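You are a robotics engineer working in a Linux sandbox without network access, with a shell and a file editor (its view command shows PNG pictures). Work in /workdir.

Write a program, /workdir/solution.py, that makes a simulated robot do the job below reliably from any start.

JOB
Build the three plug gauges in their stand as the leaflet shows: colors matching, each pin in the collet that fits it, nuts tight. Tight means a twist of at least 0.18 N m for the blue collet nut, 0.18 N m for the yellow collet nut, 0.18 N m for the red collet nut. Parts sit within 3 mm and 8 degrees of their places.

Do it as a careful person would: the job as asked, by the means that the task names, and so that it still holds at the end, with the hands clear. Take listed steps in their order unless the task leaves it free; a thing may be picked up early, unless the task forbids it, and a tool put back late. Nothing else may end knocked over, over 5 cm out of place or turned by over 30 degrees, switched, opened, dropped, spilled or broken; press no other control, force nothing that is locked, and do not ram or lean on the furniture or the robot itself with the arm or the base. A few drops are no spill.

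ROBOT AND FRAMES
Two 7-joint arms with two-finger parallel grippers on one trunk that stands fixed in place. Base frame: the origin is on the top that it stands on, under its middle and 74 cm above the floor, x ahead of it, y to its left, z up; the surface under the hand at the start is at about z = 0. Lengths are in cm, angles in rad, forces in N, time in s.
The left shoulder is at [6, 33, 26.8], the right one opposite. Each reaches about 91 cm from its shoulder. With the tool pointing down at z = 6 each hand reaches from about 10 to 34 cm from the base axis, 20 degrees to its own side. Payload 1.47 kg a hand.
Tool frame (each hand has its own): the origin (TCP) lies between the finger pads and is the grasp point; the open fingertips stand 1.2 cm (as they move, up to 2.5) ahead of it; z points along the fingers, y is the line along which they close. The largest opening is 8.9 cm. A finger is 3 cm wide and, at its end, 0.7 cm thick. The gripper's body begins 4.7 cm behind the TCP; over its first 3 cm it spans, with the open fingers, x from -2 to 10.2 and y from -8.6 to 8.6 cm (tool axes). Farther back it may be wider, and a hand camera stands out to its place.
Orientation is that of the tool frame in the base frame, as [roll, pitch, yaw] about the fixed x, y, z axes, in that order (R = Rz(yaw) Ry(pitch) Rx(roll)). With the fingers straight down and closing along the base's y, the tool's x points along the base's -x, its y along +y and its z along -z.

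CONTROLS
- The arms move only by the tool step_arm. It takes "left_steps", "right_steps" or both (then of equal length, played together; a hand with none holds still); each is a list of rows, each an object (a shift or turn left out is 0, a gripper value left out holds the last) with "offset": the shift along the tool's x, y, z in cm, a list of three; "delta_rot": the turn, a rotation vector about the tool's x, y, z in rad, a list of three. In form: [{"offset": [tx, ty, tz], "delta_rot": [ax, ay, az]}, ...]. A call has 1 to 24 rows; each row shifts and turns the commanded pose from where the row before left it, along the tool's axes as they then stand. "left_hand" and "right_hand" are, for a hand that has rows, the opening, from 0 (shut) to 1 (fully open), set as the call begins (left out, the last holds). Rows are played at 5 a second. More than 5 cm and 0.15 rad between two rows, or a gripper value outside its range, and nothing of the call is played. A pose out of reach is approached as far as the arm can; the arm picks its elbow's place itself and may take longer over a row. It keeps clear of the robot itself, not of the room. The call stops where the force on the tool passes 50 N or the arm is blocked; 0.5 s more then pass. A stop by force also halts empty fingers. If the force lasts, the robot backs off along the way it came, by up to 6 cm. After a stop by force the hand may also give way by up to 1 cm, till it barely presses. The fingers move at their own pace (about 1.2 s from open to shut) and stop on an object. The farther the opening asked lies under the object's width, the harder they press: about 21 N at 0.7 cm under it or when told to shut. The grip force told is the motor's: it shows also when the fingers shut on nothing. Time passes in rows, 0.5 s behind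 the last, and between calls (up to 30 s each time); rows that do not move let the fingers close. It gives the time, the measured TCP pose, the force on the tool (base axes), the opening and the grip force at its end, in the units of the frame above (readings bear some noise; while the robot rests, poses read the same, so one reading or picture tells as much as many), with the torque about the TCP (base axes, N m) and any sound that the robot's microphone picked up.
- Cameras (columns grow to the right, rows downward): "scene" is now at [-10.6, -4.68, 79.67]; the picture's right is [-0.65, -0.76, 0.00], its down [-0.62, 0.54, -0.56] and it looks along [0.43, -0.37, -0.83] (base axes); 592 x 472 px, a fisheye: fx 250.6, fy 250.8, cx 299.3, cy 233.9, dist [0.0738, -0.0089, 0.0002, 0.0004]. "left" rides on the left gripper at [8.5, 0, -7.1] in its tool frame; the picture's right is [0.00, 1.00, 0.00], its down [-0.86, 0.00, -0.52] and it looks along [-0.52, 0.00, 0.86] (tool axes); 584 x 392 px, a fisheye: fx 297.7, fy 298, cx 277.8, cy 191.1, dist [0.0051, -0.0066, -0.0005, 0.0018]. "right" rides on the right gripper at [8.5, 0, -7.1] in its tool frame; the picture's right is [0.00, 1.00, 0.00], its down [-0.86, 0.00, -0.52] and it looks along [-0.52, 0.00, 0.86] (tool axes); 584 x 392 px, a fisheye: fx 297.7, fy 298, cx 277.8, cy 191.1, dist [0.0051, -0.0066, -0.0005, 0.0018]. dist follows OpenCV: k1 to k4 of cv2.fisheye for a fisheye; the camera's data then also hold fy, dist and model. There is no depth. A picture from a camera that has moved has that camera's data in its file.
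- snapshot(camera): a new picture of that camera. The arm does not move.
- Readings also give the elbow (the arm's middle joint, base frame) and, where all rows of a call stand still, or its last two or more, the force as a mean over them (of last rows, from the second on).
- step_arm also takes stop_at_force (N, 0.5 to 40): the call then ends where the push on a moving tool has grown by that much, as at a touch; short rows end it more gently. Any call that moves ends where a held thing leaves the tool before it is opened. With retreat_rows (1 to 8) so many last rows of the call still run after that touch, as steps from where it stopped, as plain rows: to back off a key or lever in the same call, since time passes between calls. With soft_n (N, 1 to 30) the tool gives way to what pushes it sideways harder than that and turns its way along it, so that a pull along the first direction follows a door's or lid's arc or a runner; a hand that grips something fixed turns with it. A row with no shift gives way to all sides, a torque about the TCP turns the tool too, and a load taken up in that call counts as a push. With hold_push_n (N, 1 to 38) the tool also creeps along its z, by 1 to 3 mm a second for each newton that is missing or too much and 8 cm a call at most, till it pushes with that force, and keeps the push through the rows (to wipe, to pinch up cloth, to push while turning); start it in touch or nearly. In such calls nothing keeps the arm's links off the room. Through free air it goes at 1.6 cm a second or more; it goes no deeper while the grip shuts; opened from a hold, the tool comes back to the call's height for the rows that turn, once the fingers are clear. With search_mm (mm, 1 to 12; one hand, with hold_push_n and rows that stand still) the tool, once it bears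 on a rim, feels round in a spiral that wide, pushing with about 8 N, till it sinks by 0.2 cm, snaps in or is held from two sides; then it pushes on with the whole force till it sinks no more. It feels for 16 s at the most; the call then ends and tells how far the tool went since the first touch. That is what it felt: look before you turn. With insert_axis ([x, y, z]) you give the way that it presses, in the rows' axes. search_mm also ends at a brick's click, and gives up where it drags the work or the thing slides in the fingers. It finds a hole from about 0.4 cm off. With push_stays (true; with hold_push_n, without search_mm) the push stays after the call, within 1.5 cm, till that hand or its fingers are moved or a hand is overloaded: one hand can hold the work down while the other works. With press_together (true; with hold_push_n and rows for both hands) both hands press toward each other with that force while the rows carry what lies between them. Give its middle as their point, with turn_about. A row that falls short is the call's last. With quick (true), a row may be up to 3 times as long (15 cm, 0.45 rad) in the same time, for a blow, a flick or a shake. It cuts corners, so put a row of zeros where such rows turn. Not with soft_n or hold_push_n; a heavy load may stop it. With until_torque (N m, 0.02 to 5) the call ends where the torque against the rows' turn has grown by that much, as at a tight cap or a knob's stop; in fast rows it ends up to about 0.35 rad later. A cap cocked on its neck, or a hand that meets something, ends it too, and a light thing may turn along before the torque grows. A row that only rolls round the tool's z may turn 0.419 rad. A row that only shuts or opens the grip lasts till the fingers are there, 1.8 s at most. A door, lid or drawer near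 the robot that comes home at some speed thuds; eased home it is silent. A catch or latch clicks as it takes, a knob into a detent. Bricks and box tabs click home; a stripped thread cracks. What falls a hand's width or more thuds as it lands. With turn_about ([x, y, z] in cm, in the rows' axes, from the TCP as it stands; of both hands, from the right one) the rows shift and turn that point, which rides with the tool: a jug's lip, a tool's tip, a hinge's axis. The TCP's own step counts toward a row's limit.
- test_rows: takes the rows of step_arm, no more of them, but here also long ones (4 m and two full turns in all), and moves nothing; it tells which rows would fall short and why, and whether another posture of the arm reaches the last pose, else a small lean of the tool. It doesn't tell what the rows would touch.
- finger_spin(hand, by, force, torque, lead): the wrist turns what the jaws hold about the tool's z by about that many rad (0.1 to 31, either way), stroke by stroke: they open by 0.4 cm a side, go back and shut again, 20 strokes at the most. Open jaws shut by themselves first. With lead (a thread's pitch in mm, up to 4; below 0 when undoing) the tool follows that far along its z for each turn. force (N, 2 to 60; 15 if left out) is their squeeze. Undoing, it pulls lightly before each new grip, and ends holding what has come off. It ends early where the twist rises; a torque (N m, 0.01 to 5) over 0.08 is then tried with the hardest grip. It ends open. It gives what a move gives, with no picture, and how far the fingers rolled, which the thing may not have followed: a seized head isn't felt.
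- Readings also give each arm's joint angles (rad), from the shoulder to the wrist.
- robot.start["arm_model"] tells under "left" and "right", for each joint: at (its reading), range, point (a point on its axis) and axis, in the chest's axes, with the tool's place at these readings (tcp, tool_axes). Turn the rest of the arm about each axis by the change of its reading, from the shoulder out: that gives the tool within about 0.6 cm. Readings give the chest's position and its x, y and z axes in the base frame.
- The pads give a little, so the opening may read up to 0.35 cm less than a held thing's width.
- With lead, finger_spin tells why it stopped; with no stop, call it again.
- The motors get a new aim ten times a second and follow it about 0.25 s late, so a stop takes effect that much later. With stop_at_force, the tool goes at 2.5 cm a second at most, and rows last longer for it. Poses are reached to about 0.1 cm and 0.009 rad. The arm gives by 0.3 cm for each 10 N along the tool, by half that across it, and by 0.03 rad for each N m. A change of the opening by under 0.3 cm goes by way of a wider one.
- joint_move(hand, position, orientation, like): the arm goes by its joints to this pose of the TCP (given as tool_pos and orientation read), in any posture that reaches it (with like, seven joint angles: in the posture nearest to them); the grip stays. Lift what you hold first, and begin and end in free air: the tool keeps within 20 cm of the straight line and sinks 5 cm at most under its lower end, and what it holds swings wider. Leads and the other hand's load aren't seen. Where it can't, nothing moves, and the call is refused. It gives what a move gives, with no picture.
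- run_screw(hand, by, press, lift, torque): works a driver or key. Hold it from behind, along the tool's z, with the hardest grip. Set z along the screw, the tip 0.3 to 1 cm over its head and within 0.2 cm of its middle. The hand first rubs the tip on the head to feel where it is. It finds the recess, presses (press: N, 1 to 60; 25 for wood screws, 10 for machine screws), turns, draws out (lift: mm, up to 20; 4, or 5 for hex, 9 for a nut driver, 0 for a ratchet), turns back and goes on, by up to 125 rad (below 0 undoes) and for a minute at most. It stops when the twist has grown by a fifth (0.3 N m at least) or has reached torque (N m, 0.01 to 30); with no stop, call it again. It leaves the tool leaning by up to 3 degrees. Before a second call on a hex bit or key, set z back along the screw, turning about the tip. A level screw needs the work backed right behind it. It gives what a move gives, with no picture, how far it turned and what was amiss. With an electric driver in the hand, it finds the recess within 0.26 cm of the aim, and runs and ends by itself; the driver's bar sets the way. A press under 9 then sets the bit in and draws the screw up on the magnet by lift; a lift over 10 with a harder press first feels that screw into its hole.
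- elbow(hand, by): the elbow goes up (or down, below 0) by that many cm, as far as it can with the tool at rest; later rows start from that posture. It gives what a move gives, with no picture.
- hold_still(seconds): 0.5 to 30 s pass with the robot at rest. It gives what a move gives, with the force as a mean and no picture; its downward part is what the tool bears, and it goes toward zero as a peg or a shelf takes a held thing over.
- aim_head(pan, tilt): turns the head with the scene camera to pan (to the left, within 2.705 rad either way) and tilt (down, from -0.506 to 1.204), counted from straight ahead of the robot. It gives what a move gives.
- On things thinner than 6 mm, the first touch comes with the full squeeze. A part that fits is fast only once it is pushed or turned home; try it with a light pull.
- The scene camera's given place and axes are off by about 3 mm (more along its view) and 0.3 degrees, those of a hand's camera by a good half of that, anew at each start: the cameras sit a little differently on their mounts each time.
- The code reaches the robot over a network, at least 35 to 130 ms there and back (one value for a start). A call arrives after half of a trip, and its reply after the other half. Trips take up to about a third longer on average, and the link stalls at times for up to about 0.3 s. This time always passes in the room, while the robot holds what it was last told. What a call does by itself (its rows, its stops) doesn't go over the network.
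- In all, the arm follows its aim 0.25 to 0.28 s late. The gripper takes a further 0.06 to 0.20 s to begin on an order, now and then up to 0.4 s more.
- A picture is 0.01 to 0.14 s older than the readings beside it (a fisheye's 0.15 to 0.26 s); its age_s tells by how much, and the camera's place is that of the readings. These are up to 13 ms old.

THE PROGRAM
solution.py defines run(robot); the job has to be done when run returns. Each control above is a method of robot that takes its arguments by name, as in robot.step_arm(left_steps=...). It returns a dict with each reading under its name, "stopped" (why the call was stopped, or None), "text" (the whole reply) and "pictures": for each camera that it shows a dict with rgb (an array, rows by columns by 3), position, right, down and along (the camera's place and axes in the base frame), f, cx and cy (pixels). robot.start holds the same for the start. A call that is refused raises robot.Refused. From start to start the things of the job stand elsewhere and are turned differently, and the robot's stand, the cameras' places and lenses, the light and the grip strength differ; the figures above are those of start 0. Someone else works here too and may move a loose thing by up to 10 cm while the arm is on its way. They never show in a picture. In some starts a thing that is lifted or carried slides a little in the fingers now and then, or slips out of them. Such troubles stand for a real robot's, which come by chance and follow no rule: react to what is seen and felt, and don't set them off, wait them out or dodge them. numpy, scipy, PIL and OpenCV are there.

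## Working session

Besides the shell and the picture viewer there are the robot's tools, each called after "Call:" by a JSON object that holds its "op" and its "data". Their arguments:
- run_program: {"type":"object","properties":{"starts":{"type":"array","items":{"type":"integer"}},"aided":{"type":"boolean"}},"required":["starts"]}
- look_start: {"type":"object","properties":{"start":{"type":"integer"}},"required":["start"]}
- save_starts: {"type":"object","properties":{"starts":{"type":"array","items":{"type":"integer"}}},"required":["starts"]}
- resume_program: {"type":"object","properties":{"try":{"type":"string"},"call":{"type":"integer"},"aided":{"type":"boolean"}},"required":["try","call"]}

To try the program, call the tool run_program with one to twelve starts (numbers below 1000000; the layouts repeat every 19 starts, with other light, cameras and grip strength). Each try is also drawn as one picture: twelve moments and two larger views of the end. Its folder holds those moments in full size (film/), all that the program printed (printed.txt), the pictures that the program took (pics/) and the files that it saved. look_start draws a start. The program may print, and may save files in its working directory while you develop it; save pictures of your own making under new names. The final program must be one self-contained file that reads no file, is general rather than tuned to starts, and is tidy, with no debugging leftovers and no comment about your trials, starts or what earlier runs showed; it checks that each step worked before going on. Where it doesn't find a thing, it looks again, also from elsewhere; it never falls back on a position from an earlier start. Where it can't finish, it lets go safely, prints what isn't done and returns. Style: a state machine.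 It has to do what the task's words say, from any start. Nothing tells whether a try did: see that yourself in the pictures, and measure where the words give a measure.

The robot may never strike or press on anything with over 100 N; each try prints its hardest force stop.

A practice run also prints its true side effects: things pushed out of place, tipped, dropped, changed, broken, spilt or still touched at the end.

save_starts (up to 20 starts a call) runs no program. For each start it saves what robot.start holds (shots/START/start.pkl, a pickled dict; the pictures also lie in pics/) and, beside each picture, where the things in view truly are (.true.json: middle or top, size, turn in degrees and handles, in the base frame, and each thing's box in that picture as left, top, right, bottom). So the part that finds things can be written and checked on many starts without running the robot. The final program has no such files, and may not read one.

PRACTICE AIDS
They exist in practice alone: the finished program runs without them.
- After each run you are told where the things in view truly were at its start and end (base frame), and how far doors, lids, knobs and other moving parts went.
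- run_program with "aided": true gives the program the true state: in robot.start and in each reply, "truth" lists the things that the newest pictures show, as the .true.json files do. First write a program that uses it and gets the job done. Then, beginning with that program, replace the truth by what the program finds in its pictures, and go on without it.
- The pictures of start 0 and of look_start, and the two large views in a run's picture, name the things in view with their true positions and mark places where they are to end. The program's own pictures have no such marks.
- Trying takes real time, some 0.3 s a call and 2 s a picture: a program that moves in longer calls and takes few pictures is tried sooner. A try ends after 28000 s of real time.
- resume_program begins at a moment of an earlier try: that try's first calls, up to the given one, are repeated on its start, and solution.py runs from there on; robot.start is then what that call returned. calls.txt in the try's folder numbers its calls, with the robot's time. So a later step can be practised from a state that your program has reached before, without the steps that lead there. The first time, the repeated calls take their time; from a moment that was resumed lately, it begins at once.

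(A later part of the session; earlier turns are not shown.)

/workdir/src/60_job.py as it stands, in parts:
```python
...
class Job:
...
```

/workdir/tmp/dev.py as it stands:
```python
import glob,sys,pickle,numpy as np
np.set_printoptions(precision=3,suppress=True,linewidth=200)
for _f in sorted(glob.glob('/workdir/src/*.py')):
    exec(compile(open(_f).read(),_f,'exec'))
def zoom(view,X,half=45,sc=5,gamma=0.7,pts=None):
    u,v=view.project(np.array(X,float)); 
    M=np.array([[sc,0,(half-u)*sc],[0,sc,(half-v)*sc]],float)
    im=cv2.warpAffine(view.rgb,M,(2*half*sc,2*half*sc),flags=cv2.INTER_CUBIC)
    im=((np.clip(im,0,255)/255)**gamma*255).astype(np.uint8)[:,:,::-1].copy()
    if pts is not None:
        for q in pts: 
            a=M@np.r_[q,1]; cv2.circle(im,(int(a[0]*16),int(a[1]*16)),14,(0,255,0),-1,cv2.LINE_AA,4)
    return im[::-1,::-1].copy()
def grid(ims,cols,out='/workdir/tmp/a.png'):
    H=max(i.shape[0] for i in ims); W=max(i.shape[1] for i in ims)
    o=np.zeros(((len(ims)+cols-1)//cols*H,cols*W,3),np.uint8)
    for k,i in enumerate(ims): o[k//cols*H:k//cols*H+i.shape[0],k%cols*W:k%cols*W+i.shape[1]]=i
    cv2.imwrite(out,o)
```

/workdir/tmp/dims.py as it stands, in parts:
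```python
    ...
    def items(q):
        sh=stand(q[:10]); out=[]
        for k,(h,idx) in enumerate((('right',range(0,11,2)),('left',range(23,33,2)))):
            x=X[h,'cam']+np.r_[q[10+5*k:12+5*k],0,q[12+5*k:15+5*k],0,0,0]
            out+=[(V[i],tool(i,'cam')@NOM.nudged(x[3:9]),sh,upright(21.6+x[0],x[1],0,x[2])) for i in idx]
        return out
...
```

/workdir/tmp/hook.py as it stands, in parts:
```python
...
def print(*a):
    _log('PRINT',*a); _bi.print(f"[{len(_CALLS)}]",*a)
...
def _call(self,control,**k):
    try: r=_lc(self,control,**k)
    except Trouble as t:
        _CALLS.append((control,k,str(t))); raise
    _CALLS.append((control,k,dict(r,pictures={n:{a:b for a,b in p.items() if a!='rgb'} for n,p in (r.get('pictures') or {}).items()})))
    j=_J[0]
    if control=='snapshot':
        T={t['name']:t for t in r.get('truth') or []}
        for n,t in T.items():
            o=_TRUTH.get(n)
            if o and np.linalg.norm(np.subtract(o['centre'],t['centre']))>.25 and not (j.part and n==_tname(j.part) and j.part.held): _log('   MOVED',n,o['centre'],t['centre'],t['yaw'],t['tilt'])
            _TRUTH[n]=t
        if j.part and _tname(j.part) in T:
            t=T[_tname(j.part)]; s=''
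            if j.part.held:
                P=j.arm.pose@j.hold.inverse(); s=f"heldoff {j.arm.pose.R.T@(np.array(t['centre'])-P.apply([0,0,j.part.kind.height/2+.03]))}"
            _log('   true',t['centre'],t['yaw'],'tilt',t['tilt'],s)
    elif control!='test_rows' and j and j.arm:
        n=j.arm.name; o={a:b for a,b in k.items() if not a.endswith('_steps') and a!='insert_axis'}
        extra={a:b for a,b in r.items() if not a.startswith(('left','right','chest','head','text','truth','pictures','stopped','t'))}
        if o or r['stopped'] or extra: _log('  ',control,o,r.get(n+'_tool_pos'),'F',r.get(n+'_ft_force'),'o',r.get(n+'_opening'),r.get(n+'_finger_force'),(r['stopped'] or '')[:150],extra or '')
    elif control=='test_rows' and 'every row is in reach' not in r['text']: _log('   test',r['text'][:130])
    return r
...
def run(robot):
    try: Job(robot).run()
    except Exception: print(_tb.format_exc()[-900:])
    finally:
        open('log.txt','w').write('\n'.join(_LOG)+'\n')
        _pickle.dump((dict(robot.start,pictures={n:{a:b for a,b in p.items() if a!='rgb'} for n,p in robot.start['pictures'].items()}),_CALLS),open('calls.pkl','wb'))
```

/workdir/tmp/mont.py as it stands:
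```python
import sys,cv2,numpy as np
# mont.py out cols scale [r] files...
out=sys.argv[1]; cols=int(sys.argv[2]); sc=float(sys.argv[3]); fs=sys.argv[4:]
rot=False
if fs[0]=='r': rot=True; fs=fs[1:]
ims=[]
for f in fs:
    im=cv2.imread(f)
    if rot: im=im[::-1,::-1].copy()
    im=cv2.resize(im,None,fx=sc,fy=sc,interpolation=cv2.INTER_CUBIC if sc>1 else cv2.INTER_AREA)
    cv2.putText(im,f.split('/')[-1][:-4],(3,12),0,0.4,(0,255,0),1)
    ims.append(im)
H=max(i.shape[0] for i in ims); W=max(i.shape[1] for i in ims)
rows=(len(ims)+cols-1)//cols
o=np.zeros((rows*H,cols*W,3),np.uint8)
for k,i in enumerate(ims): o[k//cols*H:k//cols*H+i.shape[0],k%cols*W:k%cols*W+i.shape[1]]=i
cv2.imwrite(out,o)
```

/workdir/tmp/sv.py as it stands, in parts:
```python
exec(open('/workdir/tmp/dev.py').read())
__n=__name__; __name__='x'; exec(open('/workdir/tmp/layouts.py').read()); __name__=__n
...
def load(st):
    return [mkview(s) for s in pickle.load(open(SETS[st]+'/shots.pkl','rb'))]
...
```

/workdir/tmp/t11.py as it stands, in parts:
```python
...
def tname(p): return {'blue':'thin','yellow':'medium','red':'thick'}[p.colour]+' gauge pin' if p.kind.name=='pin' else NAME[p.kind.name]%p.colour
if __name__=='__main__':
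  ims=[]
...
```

```bash
cd /workdir; wc -l runs/013_start7/log.txt; cut -c1-190 runs/013_start7/log.txt | grep -v "fit locate" | sed -n '1,75p'
```

```text
418 runs/013_start7/log.txt
[0] SURVEY   t=0.0
[20] CALIBRATE   t=34.9
[36]    fit calibrate [-0.03 -0.05 -0.02  0.09 -0.1   0.15  0.    0.    0.  ] sup 0.94 seen 0.99
[54]    fit calibrate [ 0.01  0.01  0.   -0.28  0.12  0.09  0.   -0.   -0.  ] sup 0.95 seen 0.99
[54] APPROACH blue handle right t=85.1
[56]    test right hand would fall short: row 6, 7 (row 6: the arm would meet the other arm; short by 6.8 cm and 0.0 rad; no clear posture reac
[57]    test right hand would fall short: row 6, 7 (row 6: the arm would meet the other arm; short by 6.8 cm and 0.0 rad; no clear posture reac
[60]    step_arm {'right_hand': 0.46966292134831455} [19.5, 26.68, 18.27] F [0.6, 0.0, -0.3] o 4.22 0.0  
[60]    plan right [19.5  26.85  6.18] yaw 3.14 lean 0.00 place yaw -0.00
[62]    true [19.6, 26.5, 4.1] -155.0 tilt 0 
[62]    located [19.62 26.48  0.  ] -5 
[65]    true [19.6, 26.5, 4.1] -155.0 tilt 0 
[65]    located [19.58 26.46  0.  ] -6 
[65] GRASP blue handle right t=93.9
[68]    step_arm {'stop_at_force': 6} [19.54, 26.51, 6.19] F [-0.7, 0.0, 0.1] o 4.22 0.2  
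[69]    step_arm {'right_hand': 0.0} [19.54, 26.5, 6.19] F [0.7, 0.1, 0.1] o 2.4 25.4  
[72]    true [19.6, 26.5, 4.1] -155.0 tilt 0 heldoff [ 0.02 -0.01  0.03]
[72]    fit measure_hold [-0.04 -0.03 -0.01  0.  ] sup 0.72 seen 0.86
[74] CARRY blue handle right t=105.5
[76]    true [19.5, 26.5, 10.1] -155.0 tilt 0 heldoff [-0.    0.03  0.02]
[76]    fit measure_hold [ 0.02  0.   -0.01 -0.  ] sup 0.75 seen 0.86
[80] INSERT blue handle right t=114.8
[82]    true [26.5, 3.1, 9.4] 30.0 tilt 0 heldoff [-0.    0.03  0.01]
[82]    fit measure_hold [ 0.05  0.   -0.02  0.  ] sup 0.79 seen 0.86
[82]    fit aim [-0.01 -0.03] sup 0.94 seen 0.97
[84]    step_arm {'stop_at_force': 4} [26.54, 3.02, 9.76] F [-0.2, -0.2, -0.9] o 2.4 25.5 stopped in row 4 (right hand): the force on the tool changed by as much as was asked; the commanded 
[85]    step_arm {'hold_push_n': 6, 'search_mm': 3} [26.44, 2.95, 7.4] F [9.1, -2.5, 7.1] o 2.4 25.7  
[86]    step_arm {'stop_at_force': 4} [26.45, 2.93, 7.4] F [1.1, 1.3, 0.8] o 2.4 25.9 stopped in row 2 (right hand): the force on the tool changed by as much as was asked; the commanded pose
[87]    step_arm {'hold_push_n': 7} [26.47, 2.96, 7.39] F [-1.1, -3.0, 6.2] o 2.4 25.3  
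[87] RELEASE blue handle right t=140.0
[88]    step_arm {'right_hand': 0.46966292134831455} [26.46, 2.95, 7.39] F [-0.8, -0.5, 0.1] o 4.25 0.1  
[93]    MOVED blue gauge handle [26.5, 3.1, 9.4] [26.5, 3.0, 5.3] 30.0 0
[93]    true [26.5, 3.0, 5.3] 30.0 tilt 0 
[93]    fit sits [-0.01  0.    0.01] sup 0.88 seen 0.75
[93] APPROACH yellow handle right t=146.8
[96]    step_arm {'right_hand': 0.46966292134831455} [16.47, 0.04, 18.13] F [-0.1, 0.5, -0.5] o 4.25 0.1  
[96]    plan right [16.45 -0.12  6.18] yaw -2.09 lean 0.00 place yaw -2.10
[98]    true [16.3, -0.3, 4.1] -14.0 tilt 0 
[98]    located [16.46 -0.04  0.  ] 5 
[101]    true [16.3, -0.3, 4.1] -14.0 tilt 0 
[101]    located [16.3  -0.33  0.  ] 13 
[104]    step_arm {'right_hand': 0.46966292134831455} [16.42, -0.39, 18.25] F [0.2, -1.4, 0.3] o 4.25 0.1  
[104]    plan right [16.3  -0.33  6.18] yaw -1.87 lean 0.00 place yaw -2.10
[106]    true [16.3, -0.3, 4.1] -14.0 tilt 0 
[106]    located [16.46 -0.04  0.  ] 19 
[109]    true [16.3, -0.3, 4.1] -14.0 tilt 0 
[109]    located [16.32 -0.32  0.  ] 16 
[109] GRASP yellow handle right t=160.0
[111]    step_arm {'stop_at_force': 6} [16.32, -0.31, 6.12] F [0.6, -0.1, -0.3] o 4.25 0.1  
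[112]    step_arm {'right_hand': 0.0} [16.33, -0.32, 6.12] F [-0.2, 0.6, 0.2] o 2.41 25.8  
[115]    true [16.4, -0.3, 4.1] -14.0 tilt 0 heldoff [0.05 0.06 0.03]
[115]    fit measure_hold [ 0.01 -0.02 -0.02 -0.  ] sup 0.73 seen 0.86
[117] CARRY yellow handle right t=171.2
[119]    true [16.3, -0.3, 10.3] -14.0 tilt 0 heldoff [-0.04 -0.01 -0.01]
[119]    fit measure_hold [ 0.01 -0.   -0.02 -0.  ] sup 0.77 seen 0.86
[122] INSERT yellow handle right t=175.1
[124]    true [26.5, -4.9, 9.3] -30.0 tilt 1 heldoff [-0.04  0.01  0.05]
[124]    fit measure_hold [ 0.03 -0.    0.01  0.01] sup 0.79 seen 0.86
[124]    fit aim [-0.01  0.01] sup 0.94 seen 0.54
[130]    step_arm {'stop_at_force': 4} [26.52, -4.96, 7.34] F [-0.4, -0.5, 0.6] o 2.41 25.4 stopped in row 14 (right hand): the force on the tool changed by as much as was asked; the command
[131]    step_arm {'hold_push_n': 7} [26.52, -4.95, 7.34] F [-0.4, -1.3, 3.7] o 2.41 25.6  
[131] RELEASE yellow handle right t=185.9
[132]    step_arm {'right_hand': 0.46966292134831455} [26.52, -4.96, 7.34] F [0.0, -0.1, 0.7] o 4.24 0.1  
[137]    MOVED yellow gauge handle [26.5, -4.9, 9.3] [26.5, -5.0, 5.3] -30.0 0
[137]    true [26.5, -5.0, 5.3] -30.0 tilt 0 
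[137]    fit sits [ 0.02  0.02 -0.01] sup 0.80 seen 0.75
[137] APPROACH red handle right t=192.1
[142]    step_arm {'left_hand': 0.46966292134831455} [27.99, 26.49, 18.13] F [0.6, -0.7, -0.1] o 4.21 0.0  
[142]    plan left [27.99 26.47  6.18] yaw 3.14 lean 0.00 place yaw 1.05
[144]    true [27.9, 26.3, 4.1] -144.0 tilt 0 
[144]    located [27.98 26.31  0.  ] 8 
[147]    true [27.9, 26.3, 4.1] -144.0 tilt 0 
[147]    located [27.98 26.31  0.  ] 8 
[147] GRASP red handle left t=204.5
[149]    step_arm {'stop_at_force': 6} [28.13, 26.32, 6.23] F [0.0, -1.1, -0.4] o 4.21 0.1  
```

```bash
cd /workdir; cut -c1-190 runs/013_start7/log.txt | grep -E "heldoff|measure_hold|fit aim|fit sits|MOVED|PRINT|APPROACH|finger_spin|search"
```

```text
[54] APPROACH blue handle right t=85.1
[72]    true [19.6, 26.5, 4.1] -155.0 tilt 0 heldoff [ 0.02 -0.01  0.03]
[72]    fit measure_hold [-0.04 -0.03 -0.01  0.  ] sup 0.72 seen 0.86
[76]    true [19.5, 26.5, 10.1] -155.0 tilt 0 heldoff [-0.    0.03  0.02]
[76]    fit measure_hold [ 0.02  0.   -0.01 -0.  ] sup 0.75 seen 0.86
[82]    true [26.5, 3.1, 9.4] 30.0 tilt 0 heldoff [-0.    0.03  0.01]
[82]    fit measure_hold [ 0.05  0.   -0.02  0.  ] sup 0.79 seen 0.86
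[82]    fit aim [-0.01 -0.03] sup 0.94 seen 0.97
[85]    step_arm {'hold_push_n': 6, 'search_mm': 3} [26.44, 2.95, 7.4] F [9.1, -2.5, 7.1] o 2.4 25.7  
[93]    MOVED blue gauge handle [26.5, 3.1, 9.4] [26.5, 3.0, 5.3] 30.0 0
[93]    fit sits [-0.01  0.    0.01] sup 0.88 seen 0.75
[93] APPROACH yellow handle right t=146.8
[115]    true [16.4, -0.3, 4.1] -14.0 tilt 0 heldoff [0.05 0.06 0.03]
[115]    fit measure_hold [ 0.01 -0.02 -0.02 -0.  ] sup 0.73 seen 0.86
[119]    true [16.3, -0.3, 10.3] -14.0 tilt 0 heldoff [-0.04 -0.01 -0.01]
[119]    fit measure_hold [ 0.01 -0.   -0.02 -0.  ] sup 0.77 seen 0.86
[124]    true [26.5, -4.9, 9.3] -30.0 tilt 1 heldoff [-0.04  0.01  0.05]
[124]    fit measure_hold [ 0.03 -0.    0.01  0.01] sup 0.79 seen 0.86
[124]    fit aim [-0.01  0.01] sup 0.94 seen 0.54
[137]    MOVED yellow gauge handle [26.5, -4.9, 9.3] [26.5, -5.0, 5.3] -30.0 0
[137]    fit sits [ 0.02  0.02 -0.01] sup 0.80 seen 0.75
[137] APPROACH red handle right t=192.1
[154]    true [27.9, 26.3, 4.1] -143.0 tilt 0 heldoff [-0.06 -0.02  0.03]
[154]    fit measure_hold [-0.05  0.06  0.03 -0.  ] sup 0.74 seen 0.75
[158]    true [28.0, 26.3, 10.1] -143.0 tilt 1 heldoff [ 0.07 -0.01 -0.05]
[158]    fit measure_hold [-0.02 -0.    0.01  0.  ] sup 0.79 seen 0.75
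[164]    true [26.5, -13.1, 9.5] 89.0 tilt 0 heldoff [ 0.1  -0.05 -0.01]
[164]    fit measure_hold [0.02 0.   0.01 0.01] sup 0.77 seen 0.75
[164]    fit aim [-0.01 -0.  ] sup 0.96 seen 0.52
[174]    MOVED red gauge handle [26.5, -13.1, 9.5] [26.5, -13.0, 5.3] 90.0 0
[174]    fit sits [-0.03  0.    0.  ] sup 0.74 seen 0.75
[174] APPROACH blue collet left t=238.6
[190]    true [20.3, 4.3, 1.5] -145.0 tilt 0 heldoff [-0.04  0.   -0.03]
[190]    fit measure_hold [-0.03  0.05  0.02  0.  ] sup 0.72 seen 0.85
[194]    true [20.4, 4.4, 7.5] -145.0 tilt 1 heldoff [ 0.01 -0.02 -0.03]
[194]    fit measure_hold [-0.   -0.02  0.01 -0.  ] sup 0.73 seen 0.87
[200]    true [26.6, 3.0, 12.4] -144.0 tilt 1 heldoff [-0.06 -0.02  0.  ]
[200]    fit measure_hold [-0.    0.02  0.    0.01] sup 0.92 seen 0.85
[200]    fit aim [-0.02  0.  ] sup 0.80 seen 0.78
[211]    MOVED blue collet [26.6, 3.0, 12.4] [26.5, 3.0, 8.9] -145.0 0
[211]    fit sits [ 0.   -0.    0.02] sup 0.87 seen 0.67
[211] APPROACH yellow collet left t=275.4
[226]    true [35.7, 12.5, 1.5] 49.0 tilt 0 heldoff [-0.    0.04 -0.05]
[226]    fit measure_hold [-0.01  0.04  0.02 -0.  ] sup 0.72 seen 0.86
[230]    true [35.7, 12.5, 7.3] 49.0 tilt 1 heldoff [ 0.02 -0.02  0.01]
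[230]    fit measure_hold [-0.02  0.01  0.02 -0.  ] sup 0.85 seen 0.85
[236]    true [26.4, -5.0, 12.4] -131.0 tilt 0 heldoff [ 0.02  0.01 -0.03]
[236]    fit measure_hold [ 0.01 -0.   -0.01  0.01] sup 0.85 seen 0.85
[236]    fit aim [-0.01 -0.02] sup 0.82 seen 0.78
[249]    MOVED yellow collet [26.4, -5.0, 12.4] [26.5, -5.0, 8.9] -131.0 0
[249]    fit sits [-0.01  0.03 -0.02] sup 0.84 seen 0.68
[249] APPROACH red collet left t=319.4
[264]    true [43.8, 4.9, 1.5] 10.0 tilt 0 heldoff [-0.    0.03 -0.04]
[264]    fit measure_hold [-0.03  0.04  0.03 -0.  ] sup 0.85 seen 0.87
[268]    true [44.0, 5.0, 7.4] 10.0 tilt 0 heldoff [-0.02 -0.03  0.03]
[268]    fit measure_hold [-0.03  0.    0.04  0.  ] sup 0.90 seen 0.87
[273]    true [26.5, -13.0, 12.4] -20.0 tilt 0 heldoff [ 0.02 -0.11 -0.01]
[273]    fit measure_hold [-0.01 -0.    0.    0.01] sup 0.92 seen 0.85
[273]    fit aim [-0.02  0.02] sup 0.89 seen 0.78
[286]    MOVED red collet [26.5, -13.0, 12.4] [26.5, -13.0, 8.9] -19.0 0
[286]    fit sits [ 0.   -0.03 -0.01] sup 0.73 seen 0.67
[286] APPROACH blue pin left t=357.2
[303]    true [43.3, -23.3, 3.7] -79.0 tilt 0 heldoff [-0.09 -0.02  0.01]
[303]    fit measure_hold [-0.03 -0.03 -0.02 -0.  ] sup 0.44 seen 0.79
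[307]    true [43.3, -23.4, 9.6] -80.0 tilt 0 heldoff [-0.02  0.06  0.07]
[307]    fit measure_hold [-0.01 -0.    0.   -0.  ] sup 0.59 seen 0.78
[313]    true [26.5, 3.0, 15.0] -15.0 tilt 1 heldoff [0.02 0.03 0.03]
[313]    fit measure_hold [0.01 0.   0.   0.01] sup 0.88 seen 0.79
[313]    fit aim [ 0.02 -0.02] sup 0.87 seen 0.73
[322]    MOVED thin gauge pin [26.5, 3.0, 15.0] [26.5, 3.0, 10.4] -16.0 0
[322]    fit sits [-0.   -0.06 -0.05] sup 0.98 seen 0.51
[322] APPROACH yellow pin right t=400.5
[337]    true [41.5, -14.4, 3.7] -79.0 tilt 0 heldoff [ 0.05 -0.01  0.01]
[337]    fit measure_hold [ 0.02 -0.06 -0.01  0.01] sup 0.43 seen 0.76
[341]    true [41.6, -14.4, 9.8] -80.0 tilt 0 heldoff [-0.03  0.11  0.02]
[341]    fit measure_hold [-0.03  0.03  0.01 -0.02] sup 0.88 seen 0.66
[346]    true [26.5, -5.0, 14.9] 164.0 tilt 0 heldoff [0.04 0.06 0.02]
[346]    fit measure_hold [ 0.02  0.01  0.04 -0.  ] sup 0.88 seen 0.65
[346]    fit aim [0.03 0.01] sup 0.93 seen 0.66
[357]    MOVED medium gauge pin [26.5, -5.0, 14.9] [26.6, -5.0, 10.4] 165.0 0
[357]    fit sits [ 0.01  0.02 -0.17] sup 0.75 seen 0.50
[357] APPROACH red pin right t=439.4
[371]    true [42.4, -19.0, 3.7] -79.0 tilt 0 heldoff [0.01 0.04 0.01]
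[371]    fit measure_hold [ 0.03 -0.04  0.03  0.  ] sup 0.36 seen 0.80
[375]    true [42.3, -18.9, 9.7] -78.0 tilt 1 heldoff [-0.04  0.04 -0.  ]
[375]    fit measure_hold [-0.04 -0.    0.01 -0.01] sup 0.76 seen 0.80
[380]    true [26.7, -13.0, 15.0] -75.0 tilt 1 heldoff [ 0.07  0.01 -0.04]
[380]    fit measure_hold [0.   0.   0.   0.01] sup 0.78 seen 0.81
[380]    fit aim [ 0.02 -0.01] sup 0.90 seen 0.66
[393]    MOVED thick gauge pin [26.7, -13.0, 15.0] [26.5, -13.0, 10.4] -75.0 0
[393]    fit sits [ 0.    0.02 -0.1 ] sup 0.84 seen 0.51
[393] APPROACH blue nut right t=476.7
[407]    true [31.9, -24.7, 1.2] 124.0 tilt 0 heldoff [ 0.02 -0.01 -0.06]
[407]    fit measure_hold [-0.02 -0.02 -0.02 -0.  ] sup 0.58 seen 0.98
[411]    true [31.8, -24.6, 7.1] 124.0 tilt 0 heldoff [-0.03 -0.02 -0.  ]
[411]    fit measure_hold [-0.02 -0.01  0.01 -0.  ] sup 0.79 seen 0.97
[416]    true [26.7, 3.0, 16.2] 176.0 tilt 0 heldoff [ 0.06  0.03 -0.01]
[416]    fit measure_hold [-0.01 -0.    0.01 -0.  ] sup 0.83 seen 0.81
[416]    fit aim [-0.01  0.01] sup 0.83 seen 0.53
[426]    MOVED blue collet nut [26.7, 3.0, 16.2] [26.5, 3.0, 10.0] 177.0 0
[426]    fit sits [-0.01 -0.02  0.04] sup 0.87 seen 0.95
[432]    finger_spin {'hand': 'right', 'by': 12.566370614359172, 'force': 15, 'torque': 0.26, 'lead': 1.5} [26.49, 3.04, 11.42] F [0.3, -0.1, 0.4] o 4.79 0.0  {'fingers rolled': 12.566, 'str
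[433]    finger_spin {'hand': 'right', 'by': 12.566370614359172, 'force': 15, 'torque': 0.26, 'lead': 1.5} [26.4, 2.98, 11.23] F [0.8, -0.2, 0.0] o 4.75 0.1 the twist at the wrist rose to th
[437]    MOVED blue collet nut [26.5, 3.0, 10.0] [26.5, 3.0, 9.5] 160.0 0
[437]    fit sits [ 0.01 -0.   -0.05] sup 0.95 seen 0.95
[437] APPROACH yellow nut right t=608.3
[451]    true [13.2, -7.1, 1.2] 22.0 tilt 0 heldoff [-0.03  0.04 -0.06]
[451]    fit measure_hold [-0.02 -0.03 -0.   -0.  ] sup 0.49 seen 0.83
[455]    true [13.1, -7.1, 6.4] 18.0 tilt 2 heldoff [0.03 0.06 0.85]
[455]    fit measure_hold [ 0.17 -0.05  0.16  0.  ] sup 0.30 seen 0.80
[455] PRINT carry (yellow nut): it does not sit in the fingers as it should
[463]    MOVED yellow collet nut [13.1, -7.1, 6.4] [9.2, -11.2, 1.2] 4.0 0
[479] APPROACH yellow nut right t=652.7
[495]    true [9.2, -11.1, 1.2] 4.0 tilt 0 heldoff [-0.02  0.03 -0.06]
[495]    fit measure_hold [-0.04  0.05  0.01 -0.  ] sup 0.72 seen 0.83
[499]    true [9.3, -11.1, 7.1] 4.0 tilt 1 heldoff [-0.01  0.   -0.03]
[499]    fit measure_hold [-0.03 -0.    0.03  0.  ] sup 0.77 seen 0.85
[505]    true [26.5, -4.9, 16.3] -124.0 tilt 0 heldoff [ 0.06 -0.03 -0.02]
[505]    fit measure_hold [-0.01  0.    0.01 -0.  ] sup 0.72 seen 0.81
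[505]    fit aim [-0.   -0.01] sup 0.76 seen 0.56
[516]    MOVED yellow collet nut [26.5, -4.9, 16.3] [26.5, -5.0, 10.0] -123.0 0
[516]    fit sits [ 0.02 -0.01 -0.05] sup 0.78 seen 0.93
[524]    finger_spin {'hand': 'left', 'by': 12.566370614359172, 'force': 15, 'torque': 0.26, 'lead': 1.5} [26.45, -4.99, 11.42] F [0.0, 0.2, -0.7] o 4.77 0.1  {'fingers rolled': 12.566, 'str
[525]    finger_spin {'hand': 'left', 'by': 12.566370614359172, 'force': 15, 'torque': 0.26, 'lead': 1.5} [26.5, -5.04, 11.24] F [0.7, -0.1, 0.3] o 4.75 0.0 the twist at the wrist rose to th
[529]    MOVED yellow collet nut [26.5, -5.0, 10.0] [26.5, -5.0, 9.5] -143.0 0
[529]    fit sits [-0.02 -0.06  0.02] sup 0.92 seen 0.93
[529] APPROACH red nut left t=806.5
[544]    true [42.5, -5.6, 1.2] 57.0 tilt 0 heldoff [ 0.01 -0.01 -0.06]
[544]    fit measure_hold [-0.02  0.05  0.02 -0.  ] sup 0.56 seen 0.81
[548]    true [42.5, -5.7, 7.1] 57.0 tilt 0 heldoff [ 0.01 -0.08 -0.05]
[548]    fit measure_hold [-0.03 -0.    0.02 -0.  ] sup 0.79 seen 0.81
[553]    true [26.4, -12.8, 16.0] 179.0 tilt 0 heldoff [ 0.08 -0.05  0.14]
[553]    fit measure_hold [ 0.02  0.    0.16 -0.  ] sup 0.84 seen 0.77
[553]    fit aim [ 0.02 -0.03] sup 0.75 seen 0.53
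[563]    MOVED red collet nut [26.4, -12.8, 16.0] [26.5, -13.0, 10.0] 179.0 0
[563]    fit sits [ 0.04 -0.03 -0.1 ] sup 0.82 seen 0.92
[569]    finger_spin {'hand': 'left', 'by': 12.566370614359172, 'force': 15, 'torque': 0.26, 'lead': 1.5} [26.51, -13.01, 11.4] F [-0.1, -0.3, -0.4] o 4.8 0.1  {'fingers rolled': 12.566, 'st
[570]    finger_spin {'hand': 'left', 'by': 12.566370614359172, 'force': 15, 'torque': 0.26, 'lead': 1.5} [26.53, -13.01, 11.31] F [-0.7, 0.3, -0.4] o 4.77 0.1 the twist at the wrist rose to
[574]    MOVED red collet nut [26.5, -13.0, 10.0] [26.5, -13.0, 9.5] 158.0 0
[574]    fit sits [ 0.01  0.02 -0.09] sup 0.85 seen 0.91
[576] PRINT All three gauges are built and their nuts are tight.
```

```bash
cd /workdir; grep -A4 -E "^\[(98|101|106)\] +true" runs/013_start7/log.txt | grep "fit locate" | cut -c1-100; grep finger_spin runs/013_start7/log.txt | cut -c100-300; P=runs/013_start7/pics; python3 tmp/mont.py tmp/a.png 3 1 $P/098_right.png $P/101_right.png $P/371_right.png $P/451_*.png $P/455_*.png $P/553_*.png
```

```text
[98]    fit locate [0.11 0.2  0.08] sup 0.57 seen 1.00
[98]    fit locate [0.05 0.24 0.14] sup 0.51 seen 1.00
[98]    fit locate [ 0.14  0.2  -0.27] sup 0.58 seen 1.00
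[101]    fit locate [0.09 0.09 0.13] sup 0.84 seen 1.00
[101]    fit locate [-0.05 -0.01 -0.07] sup 0.54 seen 1.00
[101]    fit locate [ 0.09  0.09 -0.21] sup 0.84 seen 1.00
[106]    fit locate [ 0.04  0.2  -0.13] sup 0.67 seen 1.00
[106]    fit locate [0.02 0.22 0.17] sup 0.63 seen 1.00
[106]    fit locate [ 0.16  0.16 -0.24] sup 0.68 seen 1.00
': 1.5} [26.49, 3.04, 11.42] F [0.3, -0.1, 0.4] o 4.79 0.0  {'fingers rolled': 12.566, 'strokes': 5}
': 1.5} [26.4, 2.98, 11.23] F [0.8, -0.2, 0.0] o 4.75 0.1 the twist at the wrist rose to the torque asked for {'fingers rolled': 7.086, 'strokes': 5}
: 1.5} [26.45, -4.99, 11.42] F [0.0, 0.2, -0.7] o 4.77 0.1  {'fingers rolled': 12.566, 'strokes': 5}
: 1.5} [26.5, -5.04, 11.24] F [0.7, -0.1, 0.3] o 4.75 0.0 the twist at the wrist rose to the torque asked for {'fingers rolled': 6.877, 'strokes': 5}
: 1.5} [26.51, -13.01, 11.4] F [-0.1, -0.3, -0.4] o 4.8 0.1  {'fingers rolled': 12.566, 'strokes': 5}
: 1.5} [26.53, -13.01, 11.31] F [-0.7, 0.3, -0.4] o 4.77 0.1 the twist at the wrist rose to the torque asked for {'fingers rolled': 6.423, 'strokes': 4}[ WARN:0@0.009] global loadsave.cpp:275 findDecoder imread_('runs/013_start7/pics/098_right.png'): can't open/read file: check file path/integrity
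Traceback (most recent call last):
  File "/workdir/tmp/mont.py", line 10, in <module>
    im=cv2.resize(im,None,fx=sc,fy=sc,interpolation=cv2.INTER_CUBIC if sc>1 else cv2.INTER_AREA)
cv2.error: OpenCV(4.12.0) /io/opencv/modules/imgproc/src/resize.cpp:4208: error: (-215:Assertion failed) !ssize.empty() in function 'resize'
```

View /workdir/tmp/a.png

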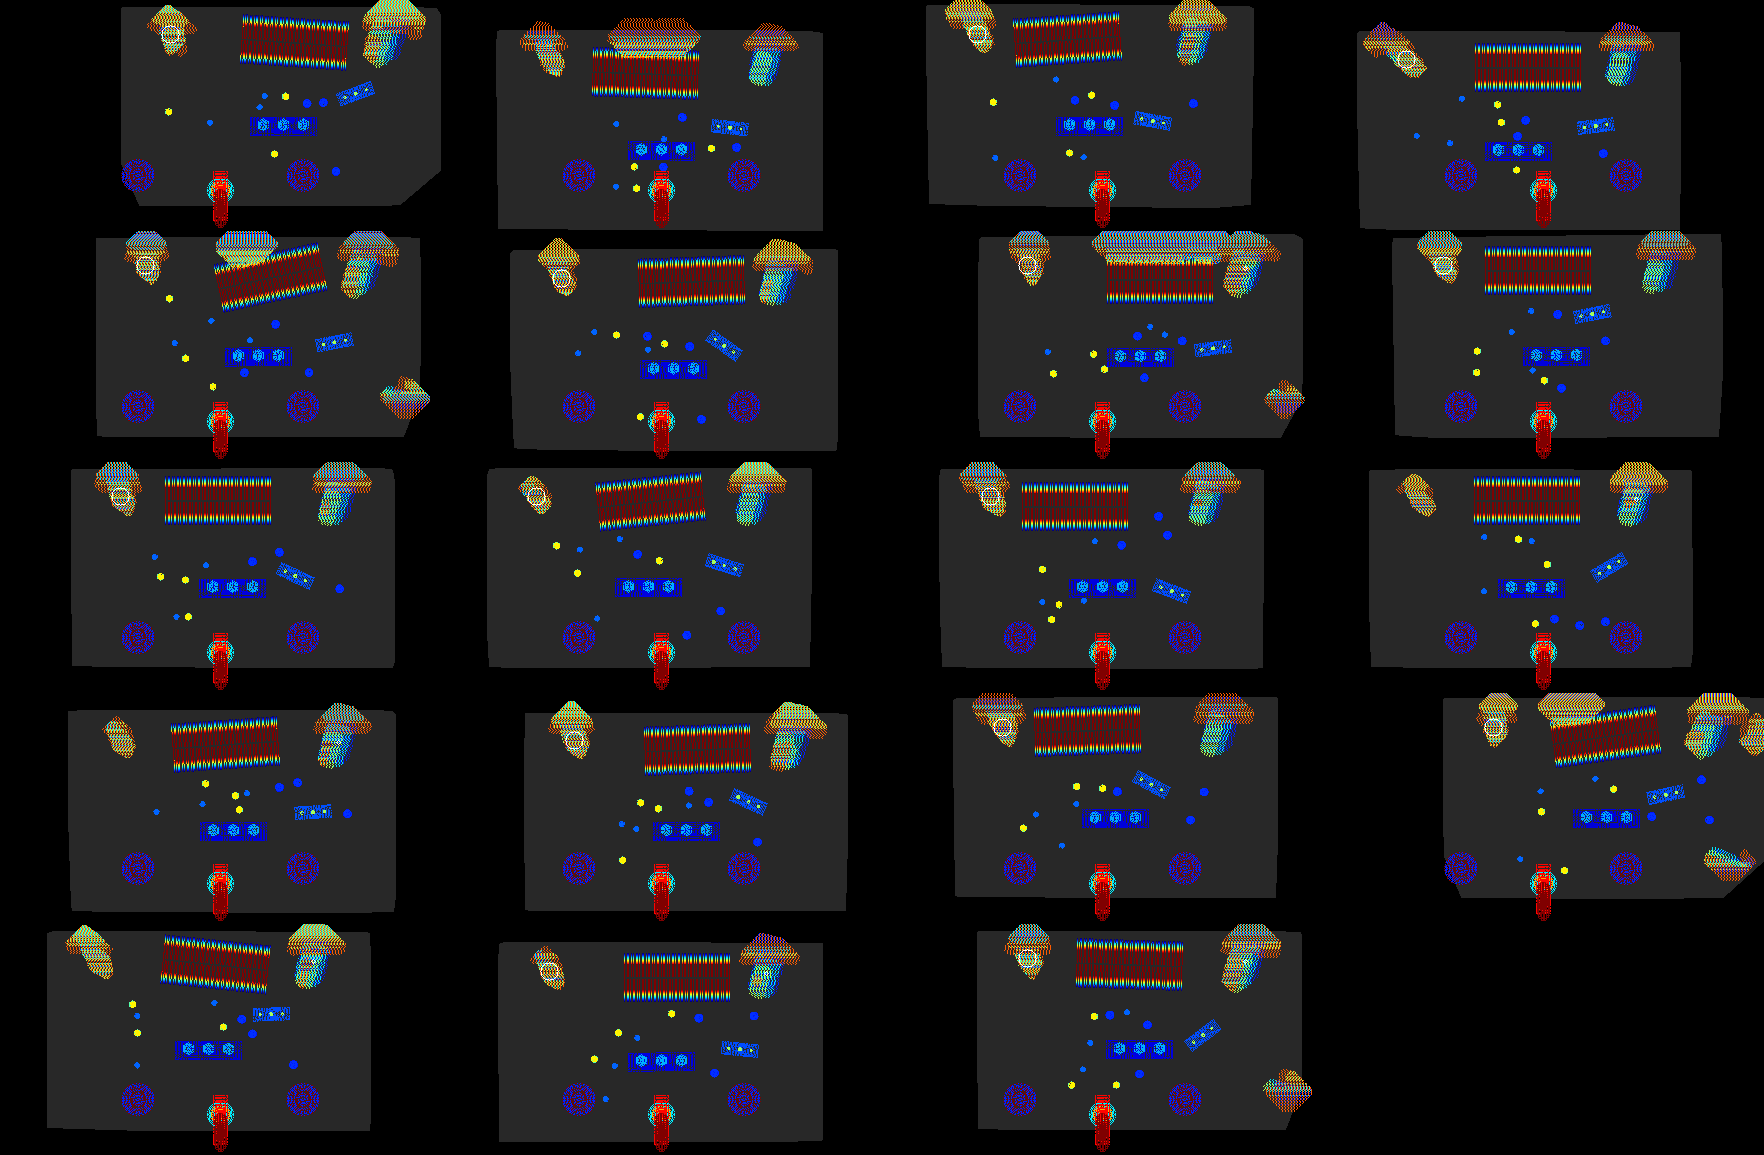

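```bash
cd /workdir; ls runs/013_start7/pics | grep png | tr '\n' ' '; du -sh runs/013_start7; df -h /workdir | tail -1
```

```text
000_left.png 000_right.png 000_scene.png 008_scene.png 010_left.png 012_right.png 017_left.png 023_right.png 031_left.png 035_left.png 040_left.png 045_left.png 052_right.png 057_right.png 062_right.png 066_right.png 076_right.png 079_right.png 087_right.png 092_right.png 099_right.png 113_right.png 118_right.png 122_right.png 127_right.png 130_right.png 137_right.png 142_right.png 147_right.png 162_right.png 170_left.png 173_left.png 181_left.png 185_left.png 192_left.png 203_left.png 208_left.png 211_left.png 220_left.png 224_left.png 230_left.png 242_left.png 249_left.png 252_left.png 258_left.png 262_left.png 269_left.png 283_left.png 288_left.png 291_left.png 298_left.png 303_left.png 308_left.png 322_left.png 329_right.png 332_right.png 340_right.png 344_right.png 350_right.png 360_right.png 365_right.png 368_right.png 376_right.png 380_right.png 385_right.png 397_right.png 402_right.png 405_right.png 411_right.png 415_right.png 421_right.png 434_right.png 439_right.png 442_right.png 449_right.png 453_right.png 458_right.png 469_right.png 482_right.png 487_right.png 490_right.png 496_right.png 500_right.png 508_scene.png 510_left.png 512_right.png 516_left.png 522_right.png 529_left.png 532_left.png 541_left.png 545_left.png 551_left.png 562_left.png 578_left.png 583_left.png 586_left.png 593_left.png 597_left.png 602_left.png 613_left.png 625_left.png 33M	runs/013_start7
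/dev/vda        252G  1.8G   80G   3% /
```

```bash
cd /workdir; cat > tmp/rl.py <<'E'
exec(open('/workdir/tmp/dev.py').read())
import os
def rundir(r): return sorted(glob.glob(f'/workdir/runs/*{r}' if '_' in r else f'/workdir/runs/*_start{r}'))[-1]
def bgr(a): return np.clip(a,0,255).astype(np.uint8)[:,:,::-1].copy()
class Run:
    def __init__(s,r):
        s.dir=rundir(r); s.start,s.calls=pickle.load(open(s.dir+'/calls.pkl','rb'))
        files=sorted((f for f in glob.glob(s.dir+'/pics/*.png') if not os.path.basename(f).startswith('000')),key=lambda f:int(os.path.basename(f).split('_')[0]))
        s.files=dict(zip([i+1 for i,c in enumerate(s.calls) if c[0]=='snapshot'],files))
        for n,p in s.start['pictures'].items(): p['rgb']=cv2.imread(f'{s.dir}/pics/000_{n}.png')[:,:,::-1]
    def reply(s,i):
        c,k,r=s.calls[i-1]
        if c=='snapshot': r=dict(r,pictures={k['camera']:dict(r['pictures'][k['camera']],rgb=cv2.imread(s.files[i])[:,:,::-1])})
        return r
class End(BaseException): pass
class Fake:
    class Refused(Exception): pass
    def __init__(s,run,until=10**9): s.run,s.start,s.i,s.until=run,run.start,0,until
    def __getattr__(s,name):
        def f(**k):
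            if s.i>=min(s.until,len(s.run.calls)): raise End('until')
            s.i+=1
            if s.run.calls[s.i-1][0]!=name: raise End(f'diverged at {s.i}: {name} vs {s.run.calls[s.i-1][0]}')
            r=s.run.reply(s.i)
            if isinstance(r,str): raise s.Refused(r)
            return r
        return f
def replay(r,until):
    job=Job(Fake(Run(r),until))
    try: job.run()
    except End as e: print('END',e)
    return job
if __name__=='__main__':
    R=Run(sys.argv[1]); sc=float(os.environ.get('SC',1)); ims=[]
    for a in sys.argv[2:]:
        im=cv2.imread(R.files[int(a)]); im=((im/255)**.8*255).astype(np.uint8); im=cv2.resize(im,None,fx=sc,fy=sc,interpolation=cv2.INTER_CUBIC); cv2.putText(im,a,(5,20),0,.7,(0,255,0),2); ims.append(im)
    grid(ims,min(len(ims),int(3/sc+.3)))
E
python3 tmp/rl.py 7 98 101 371 451 455 553
```

```text
(no output)
```

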